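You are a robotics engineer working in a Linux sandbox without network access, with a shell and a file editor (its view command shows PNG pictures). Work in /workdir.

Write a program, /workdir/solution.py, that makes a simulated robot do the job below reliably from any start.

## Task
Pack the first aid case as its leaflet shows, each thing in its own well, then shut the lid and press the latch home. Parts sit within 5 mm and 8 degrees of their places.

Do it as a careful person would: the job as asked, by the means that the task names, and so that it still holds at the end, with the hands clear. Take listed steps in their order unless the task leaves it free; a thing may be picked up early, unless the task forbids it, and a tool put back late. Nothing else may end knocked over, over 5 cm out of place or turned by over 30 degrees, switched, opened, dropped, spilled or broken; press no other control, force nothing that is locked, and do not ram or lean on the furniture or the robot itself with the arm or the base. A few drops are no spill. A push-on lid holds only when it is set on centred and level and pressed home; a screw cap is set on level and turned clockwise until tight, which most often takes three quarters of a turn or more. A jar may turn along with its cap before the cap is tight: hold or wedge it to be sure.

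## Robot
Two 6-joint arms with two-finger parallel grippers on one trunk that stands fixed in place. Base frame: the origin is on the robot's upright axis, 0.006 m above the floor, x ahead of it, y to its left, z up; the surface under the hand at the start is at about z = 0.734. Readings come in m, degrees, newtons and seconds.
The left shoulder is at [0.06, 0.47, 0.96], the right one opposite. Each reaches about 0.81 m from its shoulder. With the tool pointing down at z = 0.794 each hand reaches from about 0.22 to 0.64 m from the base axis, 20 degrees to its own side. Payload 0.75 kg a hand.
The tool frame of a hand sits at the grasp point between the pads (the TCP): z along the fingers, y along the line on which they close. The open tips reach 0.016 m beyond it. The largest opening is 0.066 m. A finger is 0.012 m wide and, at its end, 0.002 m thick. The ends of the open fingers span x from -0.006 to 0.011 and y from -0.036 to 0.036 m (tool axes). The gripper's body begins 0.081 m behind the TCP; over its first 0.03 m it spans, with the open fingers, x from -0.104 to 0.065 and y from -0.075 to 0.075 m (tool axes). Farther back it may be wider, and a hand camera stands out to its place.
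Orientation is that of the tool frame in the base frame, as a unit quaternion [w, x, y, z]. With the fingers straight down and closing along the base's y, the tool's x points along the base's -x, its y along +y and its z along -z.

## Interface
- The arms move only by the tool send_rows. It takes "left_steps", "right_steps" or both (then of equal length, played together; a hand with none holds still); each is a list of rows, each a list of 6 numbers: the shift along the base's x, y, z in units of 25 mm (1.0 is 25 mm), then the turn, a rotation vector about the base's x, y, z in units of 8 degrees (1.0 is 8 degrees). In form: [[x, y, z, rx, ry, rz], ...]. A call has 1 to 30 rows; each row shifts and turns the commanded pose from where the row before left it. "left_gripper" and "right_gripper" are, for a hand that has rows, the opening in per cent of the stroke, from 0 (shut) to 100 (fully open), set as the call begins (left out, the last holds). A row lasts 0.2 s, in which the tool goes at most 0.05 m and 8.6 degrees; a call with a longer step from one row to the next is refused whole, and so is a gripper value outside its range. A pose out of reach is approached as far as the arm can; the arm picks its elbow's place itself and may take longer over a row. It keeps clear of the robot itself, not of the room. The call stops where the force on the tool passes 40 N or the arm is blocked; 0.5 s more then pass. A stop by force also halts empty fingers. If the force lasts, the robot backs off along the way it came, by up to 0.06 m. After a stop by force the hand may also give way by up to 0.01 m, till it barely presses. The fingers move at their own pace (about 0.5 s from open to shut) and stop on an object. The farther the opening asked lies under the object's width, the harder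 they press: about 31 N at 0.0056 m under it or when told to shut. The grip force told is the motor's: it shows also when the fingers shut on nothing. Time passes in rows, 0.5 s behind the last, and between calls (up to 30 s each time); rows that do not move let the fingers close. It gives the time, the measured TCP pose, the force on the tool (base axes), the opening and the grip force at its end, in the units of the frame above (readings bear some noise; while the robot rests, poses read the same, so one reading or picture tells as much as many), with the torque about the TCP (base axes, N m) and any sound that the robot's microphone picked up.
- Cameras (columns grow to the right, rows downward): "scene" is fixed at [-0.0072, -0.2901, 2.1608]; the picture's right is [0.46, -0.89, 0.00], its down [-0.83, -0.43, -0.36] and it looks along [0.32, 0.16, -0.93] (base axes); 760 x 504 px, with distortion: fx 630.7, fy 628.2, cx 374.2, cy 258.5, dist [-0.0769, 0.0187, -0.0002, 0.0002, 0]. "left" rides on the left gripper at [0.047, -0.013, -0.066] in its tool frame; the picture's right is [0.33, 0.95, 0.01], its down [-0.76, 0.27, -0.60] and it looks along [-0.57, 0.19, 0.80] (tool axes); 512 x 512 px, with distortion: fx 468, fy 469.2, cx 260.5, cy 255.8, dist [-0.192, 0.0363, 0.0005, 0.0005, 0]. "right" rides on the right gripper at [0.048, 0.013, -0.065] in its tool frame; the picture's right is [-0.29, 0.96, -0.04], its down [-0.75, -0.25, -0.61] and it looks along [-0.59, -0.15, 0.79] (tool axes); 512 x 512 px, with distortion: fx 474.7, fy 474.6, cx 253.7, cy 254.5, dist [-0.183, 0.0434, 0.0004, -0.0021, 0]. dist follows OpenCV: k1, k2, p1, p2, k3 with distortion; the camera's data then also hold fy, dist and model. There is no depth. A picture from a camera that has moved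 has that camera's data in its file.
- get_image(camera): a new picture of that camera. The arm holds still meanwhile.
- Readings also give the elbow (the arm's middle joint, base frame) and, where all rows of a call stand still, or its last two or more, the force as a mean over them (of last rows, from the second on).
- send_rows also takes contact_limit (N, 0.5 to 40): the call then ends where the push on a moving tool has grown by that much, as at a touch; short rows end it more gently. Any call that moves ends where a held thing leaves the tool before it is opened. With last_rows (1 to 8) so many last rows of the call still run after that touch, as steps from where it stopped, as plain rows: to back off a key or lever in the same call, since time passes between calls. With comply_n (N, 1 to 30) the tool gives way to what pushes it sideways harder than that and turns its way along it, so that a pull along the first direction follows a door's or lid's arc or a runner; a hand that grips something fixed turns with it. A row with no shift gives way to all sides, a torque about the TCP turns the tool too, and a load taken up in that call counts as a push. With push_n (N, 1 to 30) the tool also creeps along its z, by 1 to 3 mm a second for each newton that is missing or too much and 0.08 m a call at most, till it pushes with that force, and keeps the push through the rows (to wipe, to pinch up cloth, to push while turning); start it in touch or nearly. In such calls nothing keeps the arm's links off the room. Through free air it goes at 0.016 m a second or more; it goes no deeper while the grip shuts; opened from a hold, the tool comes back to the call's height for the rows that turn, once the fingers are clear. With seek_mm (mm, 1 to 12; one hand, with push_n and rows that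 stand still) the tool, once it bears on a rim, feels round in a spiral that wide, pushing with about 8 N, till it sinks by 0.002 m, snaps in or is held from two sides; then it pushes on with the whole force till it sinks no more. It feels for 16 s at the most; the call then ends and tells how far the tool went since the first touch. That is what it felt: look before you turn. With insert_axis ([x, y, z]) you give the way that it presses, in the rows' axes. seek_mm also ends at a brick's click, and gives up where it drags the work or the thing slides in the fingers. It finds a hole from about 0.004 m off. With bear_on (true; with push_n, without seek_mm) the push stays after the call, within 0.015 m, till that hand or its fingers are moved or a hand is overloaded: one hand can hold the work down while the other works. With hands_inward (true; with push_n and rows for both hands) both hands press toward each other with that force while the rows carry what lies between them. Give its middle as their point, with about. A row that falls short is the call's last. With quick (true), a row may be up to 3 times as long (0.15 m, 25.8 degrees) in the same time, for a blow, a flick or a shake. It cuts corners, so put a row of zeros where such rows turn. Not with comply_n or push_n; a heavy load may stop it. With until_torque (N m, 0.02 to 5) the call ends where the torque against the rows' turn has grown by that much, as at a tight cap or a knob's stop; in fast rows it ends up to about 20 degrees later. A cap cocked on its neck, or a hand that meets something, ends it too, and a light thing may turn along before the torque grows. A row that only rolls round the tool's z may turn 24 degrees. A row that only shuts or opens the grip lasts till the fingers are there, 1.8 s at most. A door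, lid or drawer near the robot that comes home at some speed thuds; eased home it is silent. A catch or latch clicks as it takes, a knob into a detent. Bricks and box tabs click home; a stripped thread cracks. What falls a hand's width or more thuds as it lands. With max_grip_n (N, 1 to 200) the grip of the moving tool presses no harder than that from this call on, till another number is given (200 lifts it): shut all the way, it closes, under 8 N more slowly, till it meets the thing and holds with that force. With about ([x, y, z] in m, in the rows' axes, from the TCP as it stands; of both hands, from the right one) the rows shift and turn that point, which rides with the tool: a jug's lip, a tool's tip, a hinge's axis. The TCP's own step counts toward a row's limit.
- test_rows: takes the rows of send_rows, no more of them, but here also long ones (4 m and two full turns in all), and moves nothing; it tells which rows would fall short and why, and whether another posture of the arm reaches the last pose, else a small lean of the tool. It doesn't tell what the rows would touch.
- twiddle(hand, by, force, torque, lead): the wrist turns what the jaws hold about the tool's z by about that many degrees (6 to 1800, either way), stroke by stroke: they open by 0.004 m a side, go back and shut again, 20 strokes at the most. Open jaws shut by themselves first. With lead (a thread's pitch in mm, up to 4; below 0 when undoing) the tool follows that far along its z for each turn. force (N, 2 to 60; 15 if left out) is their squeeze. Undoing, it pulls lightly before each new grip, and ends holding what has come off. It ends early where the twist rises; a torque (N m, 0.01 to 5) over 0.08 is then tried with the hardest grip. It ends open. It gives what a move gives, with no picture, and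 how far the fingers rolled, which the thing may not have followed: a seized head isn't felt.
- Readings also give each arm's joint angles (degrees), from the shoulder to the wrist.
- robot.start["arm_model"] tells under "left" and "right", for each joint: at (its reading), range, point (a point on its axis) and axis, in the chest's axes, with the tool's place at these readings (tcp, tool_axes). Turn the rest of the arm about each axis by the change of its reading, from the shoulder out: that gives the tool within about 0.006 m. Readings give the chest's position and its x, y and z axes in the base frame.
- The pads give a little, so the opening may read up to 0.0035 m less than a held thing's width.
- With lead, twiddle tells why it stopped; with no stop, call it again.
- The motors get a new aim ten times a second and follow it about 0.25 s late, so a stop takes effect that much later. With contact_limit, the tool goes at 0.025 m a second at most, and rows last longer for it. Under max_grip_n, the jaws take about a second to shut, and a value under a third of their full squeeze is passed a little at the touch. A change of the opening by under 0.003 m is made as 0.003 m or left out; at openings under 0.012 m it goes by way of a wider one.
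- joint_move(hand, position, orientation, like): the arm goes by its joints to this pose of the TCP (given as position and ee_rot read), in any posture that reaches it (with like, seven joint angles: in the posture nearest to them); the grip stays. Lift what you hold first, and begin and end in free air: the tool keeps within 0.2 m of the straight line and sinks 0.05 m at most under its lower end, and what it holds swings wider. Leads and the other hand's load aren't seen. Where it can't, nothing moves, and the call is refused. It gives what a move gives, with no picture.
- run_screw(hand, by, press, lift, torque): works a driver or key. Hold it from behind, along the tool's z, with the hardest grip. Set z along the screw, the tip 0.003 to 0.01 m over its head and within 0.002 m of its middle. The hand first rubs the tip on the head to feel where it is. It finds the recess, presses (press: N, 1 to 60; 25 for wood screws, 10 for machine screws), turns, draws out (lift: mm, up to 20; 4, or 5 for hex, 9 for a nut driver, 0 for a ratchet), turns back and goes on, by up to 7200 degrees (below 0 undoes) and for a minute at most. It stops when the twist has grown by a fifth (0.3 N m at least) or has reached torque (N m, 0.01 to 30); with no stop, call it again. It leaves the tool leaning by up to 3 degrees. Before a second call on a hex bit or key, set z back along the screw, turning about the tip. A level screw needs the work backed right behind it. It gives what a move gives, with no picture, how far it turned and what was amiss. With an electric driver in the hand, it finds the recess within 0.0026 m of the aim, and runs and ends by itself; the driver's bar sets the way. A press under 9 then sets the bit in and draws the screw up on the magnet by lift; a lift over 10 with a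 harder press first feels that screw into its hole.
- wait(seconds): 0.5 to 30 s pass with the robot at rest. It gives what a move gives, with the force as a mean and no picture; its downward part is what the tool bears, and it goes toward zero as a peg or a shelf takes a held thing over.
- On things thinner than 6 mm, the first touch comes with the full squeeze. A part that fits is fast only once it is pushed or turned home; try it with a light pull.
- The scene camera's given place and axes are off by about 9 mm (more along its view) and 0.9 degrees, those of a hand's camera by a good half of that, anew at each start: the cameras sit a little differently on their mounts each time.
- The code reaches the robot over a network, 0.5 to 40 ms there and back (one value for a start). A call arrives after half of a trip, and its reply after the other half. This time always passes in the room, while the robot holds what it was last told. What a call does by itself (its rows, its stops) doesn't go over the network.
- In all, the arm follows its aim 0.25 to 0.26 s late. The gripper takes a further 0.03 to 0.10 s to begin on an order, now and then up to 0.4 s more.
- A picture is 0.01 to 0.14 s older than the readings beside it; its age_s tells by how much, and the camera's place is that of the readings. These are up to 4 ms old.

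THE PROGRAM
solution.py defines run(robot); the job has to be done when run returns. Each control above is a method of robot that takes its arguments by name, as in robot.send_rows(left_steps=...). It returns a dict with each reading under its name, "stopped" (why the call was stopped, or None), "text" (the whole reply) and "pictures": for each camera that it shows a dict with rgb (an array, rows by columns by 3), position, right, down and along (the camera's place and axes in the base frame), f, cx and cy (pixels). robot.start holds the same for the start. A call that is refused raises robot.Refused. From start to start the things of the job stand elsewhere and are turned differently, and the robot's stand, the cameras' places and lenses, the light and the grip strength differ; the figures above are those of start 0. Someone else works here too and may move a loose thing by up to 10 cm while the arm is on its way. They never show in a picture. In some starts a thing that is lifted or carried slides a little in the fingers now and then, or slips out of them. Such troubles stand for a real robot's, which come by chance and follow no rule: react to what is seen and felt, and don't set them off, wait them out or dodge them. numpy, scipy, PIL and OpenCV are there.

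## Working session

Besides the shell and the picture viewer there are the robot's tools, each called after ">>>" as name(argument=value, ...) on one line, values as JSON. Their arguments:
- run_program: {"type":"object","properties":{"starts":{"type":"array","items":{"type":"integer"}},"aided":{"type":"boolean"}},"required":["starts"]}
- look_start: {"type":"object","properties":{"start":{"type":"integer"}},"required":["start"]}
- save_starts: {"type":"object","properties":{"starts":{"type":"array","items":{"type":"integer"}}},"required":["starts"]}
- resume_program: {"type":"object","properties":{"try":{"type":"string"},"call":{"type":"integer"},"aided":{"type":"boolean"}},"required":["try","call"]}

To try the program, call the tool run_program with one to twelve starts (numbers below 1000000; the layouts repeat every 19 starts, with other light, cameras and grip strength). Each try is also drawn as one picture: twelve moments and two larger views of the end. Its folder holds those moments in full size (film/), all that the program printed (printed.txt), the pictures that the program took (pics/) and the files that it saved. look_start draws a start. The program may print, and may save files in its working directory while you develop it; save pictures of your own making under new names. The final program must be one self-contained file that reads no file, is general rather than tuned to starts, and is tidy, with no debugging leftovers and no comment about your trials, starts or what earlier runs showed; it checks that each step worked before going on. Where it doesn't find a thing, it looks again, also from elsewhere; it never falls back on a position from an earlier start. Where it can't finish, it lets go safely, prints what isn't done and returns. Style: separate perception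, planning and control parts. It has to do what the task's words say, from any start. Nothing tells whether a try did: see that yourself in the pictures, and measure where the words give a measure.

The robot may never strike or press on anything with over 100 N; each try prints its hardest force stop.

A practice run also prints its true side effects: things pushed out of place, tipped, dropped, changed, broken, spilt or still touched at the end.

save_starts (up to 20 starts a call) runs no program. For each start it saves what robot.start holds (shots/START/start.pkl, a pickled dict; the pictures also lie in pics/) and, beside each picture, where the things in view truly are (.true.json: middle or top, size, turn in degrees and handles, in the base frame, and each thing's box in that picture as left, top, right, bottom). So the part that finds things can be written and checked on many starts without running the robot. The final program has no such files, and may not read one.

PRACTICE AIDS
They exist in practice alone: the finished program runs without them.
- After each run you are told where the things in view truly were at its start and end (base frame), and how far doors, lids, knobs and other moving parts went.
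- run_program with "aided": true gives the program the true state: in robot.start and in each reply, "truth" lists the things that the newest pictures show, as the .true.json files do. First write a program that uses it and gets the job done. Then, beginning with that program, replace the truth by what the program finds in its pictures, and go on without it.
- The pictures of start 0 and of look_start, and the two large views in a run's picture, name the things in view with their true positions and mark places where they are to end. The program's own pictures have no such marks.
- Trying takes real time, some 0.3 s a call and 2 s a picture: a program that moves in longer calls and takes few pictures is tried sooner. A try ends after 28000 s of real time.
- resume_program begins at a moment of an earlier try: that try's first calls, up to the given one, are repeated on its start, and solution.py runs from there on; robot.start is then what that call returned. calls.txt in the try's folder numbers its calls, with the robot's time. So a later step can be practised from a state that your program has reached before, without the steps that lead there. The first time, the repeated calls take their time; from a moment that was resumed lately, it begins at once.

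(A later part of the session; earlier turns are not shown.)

```bash
cd /workdir; grep -n "way_out\|settle(" src/*.py | cut -c1-170; cat runs/030_*/log.txt | grep "move . settle" | awk '{for(i=1;i<=NF;i++){if($i=="by")b=sqrt($(i+1)^2+$(i+2)^2+$(i+3)^2); if($i=="miss")m=sqrt($(i+1)^2+$(i+2)^2+$(i+3)^2)}; if(b>15) printf "%.1f ", m}' | tr ' ' '\n' | sort -n | tr '\n' ' '; echo; cat src/55_tasks.py
```

```text
src/50_plan.py:131:    def way_out(self, body, obstacles, tool, least=0.03, graze=MM):
src/55_tasks.py:74:        if self.motion.way_out(Body(world, HANDS[self.hand[k]], self.width[k], load), self.obstacles, self.tool[k]) is None:
src/57_closing.py:66:                        entry = self.motion.way_out(body, Obstacles.around(world), tools[0], 0.04)
src/57_closing.py:86:            entry = self.motion.way_out(body, Obstacles.around(world), tools[k, 0])
src/70_job.py:18:    def settle(self, hand, tool, within):
src/70_job.py:32:    def way_out(self, hand, tool, without=(), least=0.03, grazes=(1,)):
src/70_job.py:35:            if (pose := self.motion.way_out(body, obstacles, tool, least, graze * MM)) is not None:
src/70_job.py:40:        self.slide(hand, self.way_out(hand, self.world.tool(hand), without, grazes=(1, 3, 8, 20, 100)), 0.012)
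src/70_job.py:240:        entry = hands.way_out(hand, world.pose(thing) @ move.grip, move.nudged, 0.04)
src/70_job.py:246:        hands.settle(hand, world.pose(thing) @ move.grip, 1.3 * MM)
src/70_job.py:343:            hands.go(hand, solve_joints(hand, hands.way_out(hand, aim(lift), least=0.02)))
src/70_job.py:352:                hands.settle(hand, aim(lift), 0.8 * MM)
0.2 0.3 0.4 0.4 0.5 0.5 0.5 0.5 0.5 0.5 0.5 0.6 0.6 0.6 0.6 0.7 0.7 0.7 0.7 0.7 0.8 0.8 0.8 0.8 0.9 0.9 0.9 0.9 0.9 1.0 1.0 1.0 1.1 1.1 1.1 1.2 1.2 1.2 1.3 1.3 1.3 1.3 1.4 1.4 1.4 1.4 1.4 1.5 1.5 1.5 1.5 1.6 1.6 1.6 1.6 1.6 1.6 1.6 1.7 1.7 1.7 1.8 1.8 1.9 1.9 1.9 1.9 1.9 2.0 2.0 2.1 2.2 2.5 2.6 2.7 2.8 2.8 3.0 14.3 15.4 15.5 
PICK_PLAY = 12 * MM  # how much wider than a thing the jaws open around it
SET_DOWN, SKEWED, SLIDE, HOPELESS = 4.0, 7.0, 7.0, 30.0  # costs, against about 1 for an easy hold


@dataclass
class Move:
    """One pick and place."""
    thing: Thing
    hand: str
    grip: np.ndarray  # the tool's pose in the thing's frame
    held: np.ndarray  # the same once the jaws have squared the thing up
    width: float
    goal: object  # a seat, or a pose on the table
    cost: float
    nudged: tuple = ()  # neighbours that the fingers may push aside


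def risk(cost):
    """One hard move is worse than several fairly easy ones."""
    return cost + cost ** 2 / 12


def tool_choices(grasps, symmetry, poses):
    """Pose number, grasp number, tool pose and awkwardness of every hold that points downward."""
    frames = poses[:, None] @ symmetry
    rise, cant = (frames[..., 2, :3] @ grasps.poses[:, :3, axis].T for axis in (2, 1))
    index = pose, twin, grasp = np.nonzero((rise < -0.15) & (np.abs(cant) < 0.4))
    return pose, grasp, frames[pose, twin] @ grasps.poses[grasp], 10 * cant[index] ** 2 + 1 + rise[index]


class Options:
    """All ways for the hands to hold a thing at some poses; clearances are checked on demand."""

    def __init__(self, motion, obstacles, kind, grasps, hands, poses, costs, plays):
        self.motion, self.obstacles, self.kind, self.poses = motion, obstacles, kind, poses
        pose, grasp, tool, cost = tool_choices(grasps, kind.symmetry, poses)
        parts = []
        for hand in hands:
            wrist = tool[:, :3, 3] - WRIST * tool[:, :3, 2]
            k = np.flatnonzero(np.linalg.norm(wrist - SHOULDER[hand], axis=1) < 0.605)
            q, raised = solve_joints(hand, tool[k]), solve_joints(hand, shift(z=0.045) @ tool[k])
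            glance = np.arccos(-tool[k, 2, :3] @ motion.world.mount(hand)[:3, 2])
            total = (np.maximum(motion.strain(hand, q), motion.strain(hand, raised)) + 0.8 * glance ** 2
                     + cost[k] + costs[pose[k]] + grasps.costs[grasp[k]] / 2)
            good = np.isfinite(total) & (np.abs(raised - q).max(1) < 40 * DEG)
            parts.append((k[good], np.full(good.sum(), HANDS.index(hand)), q[good], total[good]))
        k, self.hand, self.q, self.cost = (np.concatenate(column) for column in zip(*parts))
        self.pose, self.tool, self.width = pose[k], tool[k], grasps.widths[grasp[k]]
        self.hold, self.holds = 2 * grasp[k] + self.hand, 2 * len(grasps.poses)
        self.opening = np.minimum(self.width + plays[self.pose], STROKE)
        self.checked = np.zeros(len(k), bool)

    def check(self, ranking, count=300):
        """Add the cost of clearance to the best-ranked options that lack it."""
        waiting = np.flatnonzero(~self.checked & np.isfinite(ranking))
        picks = waiting[np.argsort(ranking[waiting])[:count + self.checked.sum() // 4]]
        for hand, opening in set(zip(self.hand[picks], self.opening[picks])):
            part = picks[(self.hand[picks] == hand) & (self.opening[picks] == opening)]
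            body = Body(self.motion.world, HANDS[hand], opening)
            self.cost[part] += tightness(self.obstacles.clearance(body, self.q[part]))
        self.checked[picks] = True

    def straddle(self, among, pose):
        """Strike off those of these options whose open fingers would come down on the thing at a pose."""
        tips = np.reshape([finger_points(side, STROKE, np.arange(-40, 17, 8)) for side in (-1, 1)], (-1, 3))
        tips, blocks = carry(inverse(pose) @ self.tool[among], tips), self.kind.shape.blocks
        gap = block_distance(tips[:, :, None] - blocks[:, :3], blocks[:, 3:]).min((1, 2), initial=1)
        self.cost[among] += np.where(gap > 5 * MM, 0, np.inf)

    def usable(self, k):
        """Is there a way out with the thing? If not, the option is struck off."""
        world = self.motion.world
        load = carry(inverse(self.tool[k]) @ self.poses[self.pose[k]], thin_out(self.kind.shape.skin, 150) * world.scale)
        if self.motion.way_out(Body(world, HANDS[self.hand[k]], self.width[k], load), self.obstacles, self.tool[k]) is None:
            self.cost[k] = np.inf
        return np.isfinite(self.cost[k])

    def cheapest(self, among=True):
        for _ in range(60):
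            ranking = np.where(among, self.cost, np.inf)
            if not np.isfinite(ranking).any():
                break
            k = ranking.argmin()
            if not self.checked[k]:
                self.check(ranking)
            elif self.usable(k):
                return k
        return None

    def chain(self, starts, goals):
        """First pick, first place and cost of the cheapest moves from one of the starts to a goal."""
        for _ in range(80):
            table = np.full((len(self.poses), self.holds), np.inf)
            np.minimum.at(table, (self.pose, self.hold), self.cost)
            come, come_holding = self._spread(table, starts)
            go, go_holding = self._spread(table, goals)
            picking = come[self.pose] + self.cost + go_holding[self.hold]
            placing = come_holding[self.hold] + self.cost + go[self.pose]
            ranking = np.minimum(picking, placing)
            if not np.isfinite(ranking).any():
                break
            if not self.checked[ranking < ranking.min() + 1e-6].all():
                self.check(ranking)
                continue
            pick = np.where(starts[self.pose], picking, np.inf).argmin()
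            place = np.where((self.hold == self.hold[pick]) & ~starts[self.pose], placing, np.inf).argmin()
            if self.usable(pick) and self.usable(place):
                return pick, place, picking[pick]
        return None

    @staticmethod
    def _spread(table, ends):
        """Least cost between the ends and each pose, and between them and each hold."""
        poses = np.where(ends, 0, np.inf)
        for _ in range(3):
            holds = (poses[:, None] + table).min(0)
            poses = np.minimum(poses, (holds + table).min(1) + SET_DOWN)
        return poses, (poses[:, None] + table).min(0)


class PackingPlanner:
    """Decides which hand takes which thing how, and where it puts it."""

    def __init__(self, world, motion):
        self.world, self.motion = world, motion

    def options(self, kind, obstacles, poses, costs=0.0, plays=PICK_PLAY):
        grasps = Grasps(scaled(kind.grasps.poses, self.world.scale), kind.grasps.widths * self.world.scale, kind.grasps.costs)
        blank = np.zeros(len(poses))
        return Options(self.motion, obstacles, kind, grasps, HANDS, np.array(poses), costs + blank, plays + blank)

    def releases(self, goal):
        """The poses at which a thing may be let go for a goal, with their costs and plays."""
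        if not isinstance(goal, Seat):
            poses = goal.reshape(-1, 4, 4)
            return poses, np.zeros(len(poses)), np.full(len(poses), PICK_PLAY)
        poses, costs = goal.releases()
        return self.world.holder_pose(goal) @ scaled(poses, self.world.scale), costs, np.full(len(costs), goal.kind.release)

    def spots(self, thing, obstacles, rests, margin=0.012):
        """Free poses for a thing on the table, within reach of either hand or of both."""
        world, kind = self.world, thing.kind
        grid = np.mgrid[-0.31:0.2:0.015, -0.55:0.5:0.015, 0:1].reshape(3, -1).T
        places = carry(shift(z=world.table) @ world.desk, grid)
        low, high = (obstacles.room(places + height * Z) for height in (0.02, 0.11))
        low = np.minimum(low, DESK[0] + grid[:, 0] + 0.01) - np.sort(kind.shape.half)[1]
        free = np.where(low > margin, np.minimum(low, 0.06) / 0.06 + np.minimum(high, 0.12) / 0.24, -np.inf)
        spans = [np.linalg.norm((places - SHOULDER[hand])[:, :2], axis=1) for hand in HANDS]
        left, right = (np.maximum(np.abs(span - 0.42) - 0.12, 0) ** 2 / 0.12 ** 2 for span in spans)
        chosen = []
        for stretch, count in ((left + right, 5), (left + 0.04 * right, 2), (right + 0.04 * left, 2)):
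            for _ in range(count):
                chosen.append(places[np.argmax(free - stretch)])
                free[np.linalg.norm(places - chosen[-1], axis=1) < 0.05] = -np.inf
        poses = []
        for rest in rests:
            turns = [0] if kind.round and rest[2, 2] > 0.5 else range(0, 360 if kind is TRAY else 180, 30)
            poses += [shift(*place) @ turn(2, a * DEG) @ scaled(rest, world.scale) for place in chosen for a in turns]
        points = world.points(thing, np.array(poses), 40)
        on_desk = np.all(np.abs(carry(inverse(world.desk), points)[..., :2]) < DESK - 0.015, (1, 2))
        return np.array(poses)[on_desk & (obstacles.room(points).min(1) > margin)]

    def skews(self, thing):
        """Poses into which the closing jaws would turn a thing that they can't meet squarely."""
        kind, here = thing.kind, self.world.pose(thing)
        upright, top = abs(here[2, 2]) > 0.7, shift(z=kind.shape.half[2] - 0.01)
        if kind is TRAY or (kind.round and upright):
            return []
        return [shift(*here[:3, 3]) @ turn(2, spin * DEG) @ scaled(here, 0) @ top @ turn(1, lean * DEG) @ inverse(top)
                for spin in (0, -25, 25) for lean in (0, -22, 22)[:1 + 2 * upright]][1:]

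    def _move(self, thing, skews, stops, goals, seat=None, nudged=()):
        """The first move of the best chain, by way of any stops, to one of the goals."""
        poses, costs, plays = goals
        here = self.world.pose(thing)
        role = np.repeat(range(4), (1, len(skews), len(stops), len(poses)))
        options = self.options(thing.kind, Obstacles.around(self.world, [thing, *nudged]), [here, *skews, *stops, *poses],
                               np.r_[np.where(role == 1, SKEWED, 0)[role < 3], costs],
                               np.r_[np.where(role == 1, STROKE, PICK_PLAY)[role < 3], plays])
        options.straddle(role[options.pose] == 1, here)
        found = options.chain(role < 2, role == 3)
        if found is None:
            return None
        pick, place, cost = found
        start, end = options.pose[[pick, place]]
        return Move(thing, HANDS[options.hand[pick]], *inverse(options.poses[[0, start]]) @ options.tool[pick],
                    options.width[pick], seat if seat and role[end] == 3 else options.poses[end], cost, nudged)

    def towards(self, thing, seat, nudged=()):
        """The next move that brings a thing nearer to its seat, or None."""
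        move = self._move(thing, [], [], self.releases(seat), seat, nudged)
        for rests, enough in ((thing.kind.rests[:1], 12), (thing.kind.rests, HOPELESS))[:2 - thing.kind.soft]:
            if move and move.cost < enough:
                break
            stops = self.spots(thing, Obstacles.around(self.world, [thing]), rests)
            move = self._move(thing, self.skews(thing), stops, self.releases(seat), seat, nudged) or move
        return move

    def aside(self, thing, reserved):
        """A move of a thing to a spot away from the reserved shapes, where it can be taken up again."""
        obstacles = Obstacles.around(self.world, [thing], extra=reserved)
        poses = self.spots(thing, obstacles, thing.kind.rests[:1], 0.033)
        if not len(poses):
            return None
        later, costs = self.options(thing.kind, obstacles, poses), np.full(len(poses), np.inf)
        later.check(later.cost + self.motion.random.uniform(0, 3, len(later.cost)), 3000)
        far = int(self.world.pose(self.world.first(CASE))[1, 3] > 0)
        np.minimum.at(costs, later.pose[later.checked], (later.cost + (later.hand == far))[later.checked])
        return self._move(thing, self.skews(thing), [], (poses, costs, np.full(len(poses), PICK_PLAY)))

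    def pairs(self):
        """The empty seats of the leaflet's first unfinished step, each with the things that fit it."""
        world = self.world
        step = next(step for step in STEPS if not all(world.filled(seat) for seat in step))
        return {seat: [thing for thing in world.all(seat.kind) if not thing.seat] for seat in step if not world.filled(seat)}

    def packing_move(self):
        for seat, things in self.pairs().items():
            moves = [move for thing in things if (move := self.towards(thing, seat))]
            if moves:
                return min(moves, key=lambda move: move.cost)
        return None

    def freeing_move(self):
        """A move that frees a hemmed-in thing from its neighbour, or None."""
        world = self.world
        for seat, things in self.pairs().items():
            for thing in things:
                gaps = {other: np.linalg.norm(world.points(thing)[:, None] - world.points(other), axis=-1).min()
                        for other in world.things if other is not thing and other.kind is not CASE and not other.seat}
                near = sorted(gaps, key=gaps.get)[:3]
                for count, other in enumerate(near, 1):
                    move = self.towards(thing, seat, near[:count])
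                    if move:
                        reserved = [(HAND, world.pose(thing) @ move.grip, 1)]
                        move = self.aside(other, reserved) or (move if gaps[other] < 0.02 else None)
                    if move:
                        return move
        return None

    def placing(self, thing, width, goal):
        """Where to let go of a held thing, given how it sits in the hand; None if it can't be done."""
        grasp = Grasps(inverse(self.world.in_hand(thing))[None], np.array([width]), np.zeros(1))
        options = Options(self.motion, Obstacles.around(self.world), thing.kind, grasp, [thing.holder], *self.releases(goal))
        k = options.cheapest()
        return None if k is None else options.tool[k] @ self.world.in_hand(thing)


class CasePlanner:
    """Decides whether the case should be slid to where its wells and the things are easier to reach."""

    def __init__(self, world, packing, closing):
        self.world, self.packing, self.closing = world, packing, closing
        self.wrists, self.facing = {}, None

    def _wrists(self, seat):
        """Places of the wrist in the case's frame from which a seat can be filled, with their costs."""
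        if seat not in self.wrists:
            world, grasps = self.world, seat.kind.grasps
            grasps = Grasps(scaled(grasps.poses, world.scale), grasps.widths * world.scale, grasps.costs)
            poses, costs, _ = self.packing.releases(seat)
            placed = [(CASE.shape, world.within(CASE, np.eye(4)))] + world.covers()
            placed += [(other.kind.shape, world.seat_pose(other)) for other in SEATS[:SEATS.index(seat)]]
            obstacles = Obstacles([(shape, pose, world.scale) for shape, pose in placed])
            _, grasp, tool, _ = tool_choices(grasps, seat.kind.symmetry, np.array(seat.kind.rests[:1]))
            picking = np.full(len(grasps.poses), np.inf)
            np.minimum.at(picking, grasp, (np.arccos(np.minimum(-tool[:, 2, 2], 1)) / (45 * DEG)) ** 4)
            pose, grasp, tool, cost = tool_choices(grasps, seat.kind.symmetry, poses)
            cost = cost + costs[pose] + grasps.costs[grasp] + picking[grasp]
            some = np.argsort(cost + self.packing.motion.random.uniform(0, 25, len(cost)))[:7000]
            tool, cost, widths = tool[some], cost[some], grasps.widths[grasp[some]]
            for width in np.unique(widths):
                body = Body(world, "left", width + seat.kind.release, limbs=False)
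                cost[widths == width] += tightness(obstacles.clearance(body, tool[widths == width, None]))
            order = np.argsort(cost)[:np.isfinite(cost).sum()]
            wrists = (inverse(placed[0][1]) @ tool[order] @ shift(z=-WRIST))[:, :3, 3]
            keep = np.unique(np.round(wrists / 0.02), axis=0, return_index=True)[1]
            self.wrists[seat] = wrists[keep], cost[order][keep]
        return self.wrists[seat]

    @staticmethod
    def _reaching_costs(hand, poses, wrists, costs):
        """With the case at each of the poses, the cost of the best place for the wrist that is in reach."""
        span = np.linalg.norm(carry(poses, wrists) + 0.03 * Z - SHOULDER[hand], axis=-1)
        return (costs + np.exp(np.minimum(span - 0.588, 0.1) / 0.008)).min(1, initial=HOPELESS)

    def _placing_costs(self, thing, seat, poses):
        """Roughly what it would cost to fill a seat with the case at each of the poses."""
        best = np.full(len(poses), HOPELESS)
        for hand in HANDS:
            fetch = np.linalg.norm((self.world.pose(thing)[:3, 3] - SHOULDER[hand])[:2])
            best = np.minimum(best, self._reaching_costs(hand, poses, *self._wrists(seat)) + SET_DOWN * np.clip((fetch - 0.62) / 0.1, 0, 1))
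        return best

    def _closing_costs(self, poses):
        """Roughly what it would cost to hold the lid down and press the latch."""
        ways = unit(self.packing.motion.random.normal(size=(400, 3)))

        def touching(hand, point, push):
            good = ways[(ways @ push > 0.4) & (ways[:, 2] < 0)]
            return self._reaching_costs(hand, poses, point - (WRIST + TIP[2]) * good, 6 * (1 - good @ unit(push - 0.5 * Z)))

        return np.min([touching(hand, 0.09 * Z - 0.13 * Y, Y) + touching(other_hand(hand), 0.12 * Z, -Z) for hand in HANDS], 0)

    def _picking_costs(self, thing, gone, bulk, shifts):
        """What it would cost to take up a thing after each of the case's shifts."""
        world, skews = self.world, self.packing.skews(thing)
        options = self.packing.options(thing.kind, Obstacles.around(world, gone), [world.pose(thing), *skews],
                                       np.r_[0, [SKEWED] * len(skews)])
        options.check(options.cost, 1500)
        order = np.argsort(options.cost)
        order = order[options.checked[order] & np.isfinite(options.cost[order])]
        order = order[np.sort(np.unique(np.round(options.q[order] / (15 * DEG)), axis=0, return_index=True)[1])]
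        best = np.full(len(shifts), HOPELESS)
        for k in np.r_[order[:20], thin_out(order[20:], 40)]:
            hand, worse = HANDS[options.hand[k]], best > options.cost[k] + 0.5
            gap = bulk.clearance(Body(world, hand, options.opening[k]), inverse(shifts[worse, None]) @ link_frames(hand, options.q[k]))
            best[worse] = np.minimum(best[worse], options.cost[k] + tightness(gap - 4 * MM))
        return best

    def _shapes(self):
        world = self.world
        return [(shape, pose, world.scale) for shape, pose in [(CASE_BULK, world.within(CASE, np.eye(4)))] + world.covers()]

    def _ways(self):
        """Slides that keep the case on the table and off the walls, with their costs; the first is none."""
        world, here = self.world, self.world.within(CASE, np.eye(4))
        self.facing = heading(here[:3, 0]) if self.facing is None else self.facing
        dx, dy, spin = np.c_[np.zeros(3), np.mgrid[-0.22:0.09:0.02, -0.24:0.25:0.02, -24:25:12].reshape(3, -1)]
        spin = np.r_[0, wrap(self.facing + spin[1:] * DEG - heading(here[:3, 0]))]
        steps = np.c_[np.c_[dx, dy, 0 * dx] @ here[:3, :3], 0 * dx, 0 * dx, spin]
        ways = here @ to_pose(np.linspace(0, 1, 7)[:, None] * steps[:, None]) @ inverse(here)
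        outline = np.vstack([carry(pose, thin_out(shape.skin, 60) * scale) for shape, pose, scale in self._shapes()])
        fixed = Obstacles.around(world, world.things)
        free = [k for k, way in enumerate(ways) if np.linalg.norm(steps[k]) > 0.015
                and fixed.room(carry(way[2::2], outline)).min() > 0.025
                and carry(inverse(world.desk) @ way[-1], outline[:60])[:, 0].min() > 0.02 - DESK[0]]
        return ways[[0] + free], np.r_[0, (SLIDE + 15 * np.hypot(dx, dy) + 0.06 * np.abs(spin) / DEG)[free]]

    def _estimates(self, ways, urgent):
        """Roughly what packing would cost after each slide, and which things must first make room."""
        world, blocking, helps = self.world, {}, not urgent or LID in urgent
        bulk, goals = Obstacles(self._shapes()), ways[:, -1] @ world.within(CASE, np.eye(4))
        total = risk(self._closing_costs(goals) / 2)
        gone = [thing for thing in world.things if thing.kind is CASE or thing.seat]
        for seat in (seat for seat in SEATS if not world.filled(seat)):
            thing = next(thing for thing in world.all(seat.kind) if thing not in gone)
            gone.append(thing)
            points = world.points(thing, most=30)
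            gaps = np.array([bulk.distances(carry(inverse(way), points)).min((1, 2)) for way in ways])
            picking = self._picking_costs(thing, gone + world.all(seat.kind), bulk, ways[:, -1])
            picking[(gaps < np.minimum(gaps[:, :1] - 3 * MM, [0.012] * 6 + [0.03])).any(1)] = np.inf
            clearing = picking[0] + SET_DOWN if picking[0] < HOPELESS else np.inf
            blocking[thing], picking = picking > clearing, np.minimum(picking, clearing)
            placing = self._placing_costs(thing, seat, goals)
            total = total + risk(np.minimum(picking + placing, np.maximum(picking, HOPELESS)))
            helps = helps | ((seat in urgent) & (np.maximum(picking, placing) < HOPELESS))
        return np.where(helps, total, np.inf), blocking

    def _rehearse(self, way, blockers, urgent, limit):
        """The cost of all work that is left, planned in full, and the moves that make the slide."""
        world, case, moves = self.world, self.world.first(CASE), []
        reserved = [(shape, step @ pose, scale) for shape, pose, scale in self._shapes() for step in way[2::2]]
        for thing in blockers + [case] * (not np.allclose(way[-1], np.eye(4))):
            moves.append(self._slide(case, way[::3] @ world.pose(case)) if thing is case else self.packing.aside(thing, reserved))
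            if not moves[-1]:
                return np.inf, []
            world.put(thing, moves[-1].goal, np.zeros(6))
        closing = self.closing.cost()
        if (closing == np.inf) if LID in urgent else (urgent and not self.packing.packing_move()):
            return np.inf, []
        total = sum(risk(move.cost) for move in moves) + risk(min(closing, HOPELESS / 2))
        for seat in SEATS:
            if total < limit and not world.filled(seat):
                alike = [thing for thing in world.all(seat.kind) if not thing.seat]
                move = next(filter(None, (self.packing.towards(thing, seat, alike) for thing in alike)), None)
                thing, total = (move.thing, total + risk(move.cost)) if move else (alike[0], total + risk(HOPELESS))
                world.put(thing, world.seat_pose(seat), np.zeros(6), world.first(seat.holder))
                thing.seat = seat
        return total, moves

    def moves(self, urgent=()):
        """Moves that clear the way and slide the case; none if it is best left where it is.

        One of the urgent seats, or the lid if that is named, must be within reach afterwards.
        """
        ways, efforts = self._ways()
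        estimates, blocking = self._estimates(ways, urgent)
        corners = carry(ways[:, -1] @ self.world.within(CASE, np.eye(4)), np.array([0.13 * X, -0.13 * X]))
        least, best = np.inf, []
        for attempt in range(25):
            k = (estimates + efforts).argmin()
            if estimates[k] == np.inf or (attempt >= 6 and least < estimates[k] + 10 * attempt):
                break
            with self.world.supposing():
                blockers = [thing for thing in blocking if blocking[thing][k]]
                cost, moves = self._rehearse(ways[k], blockers, urgent, least - efforts[k])
            if cost + efforts[k] < least:
                least, best = cost + efforts[k], moves
            similar = np.linalg.norm(corners - corners[k], axis=-1).max(1) < 0.035 + 0.02 * (cost == np.inf)
            estimates[1:][similar[1:]] = estimates[k] = np.inf
        return best

    def _slide(self, case, poses):
        """The hold by which one hand can slide the case through the poses."""
        options = self.packing.options(CASE, Obstacles.around(self.world), poses)
        options.check(np.where(options.pose == 0, options.cost, np.inf), 2000)
        options.obstacles = Obstacles.around(self.world, [thing for thing in self.world.things if thing is case or thing.seat])
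        options.check(options.cost, 2000)
        table = np.full((len(poses), options.holds), np.inf)
        table[options.pose, options.hold] = options.cost
        ranking = np.where(options.pose == 0, table.sum(0)[options.hold], np.inf)
        if not np.isfinite(ranking).any():
            return None
        k = ranking.argmin()
        grip = inverse(poses[0]) @ options.tool[k]
        return Move(case, HANDS[options.hand[k]], grip, grip, options.width[k], poses[-1], ranking[k])
```

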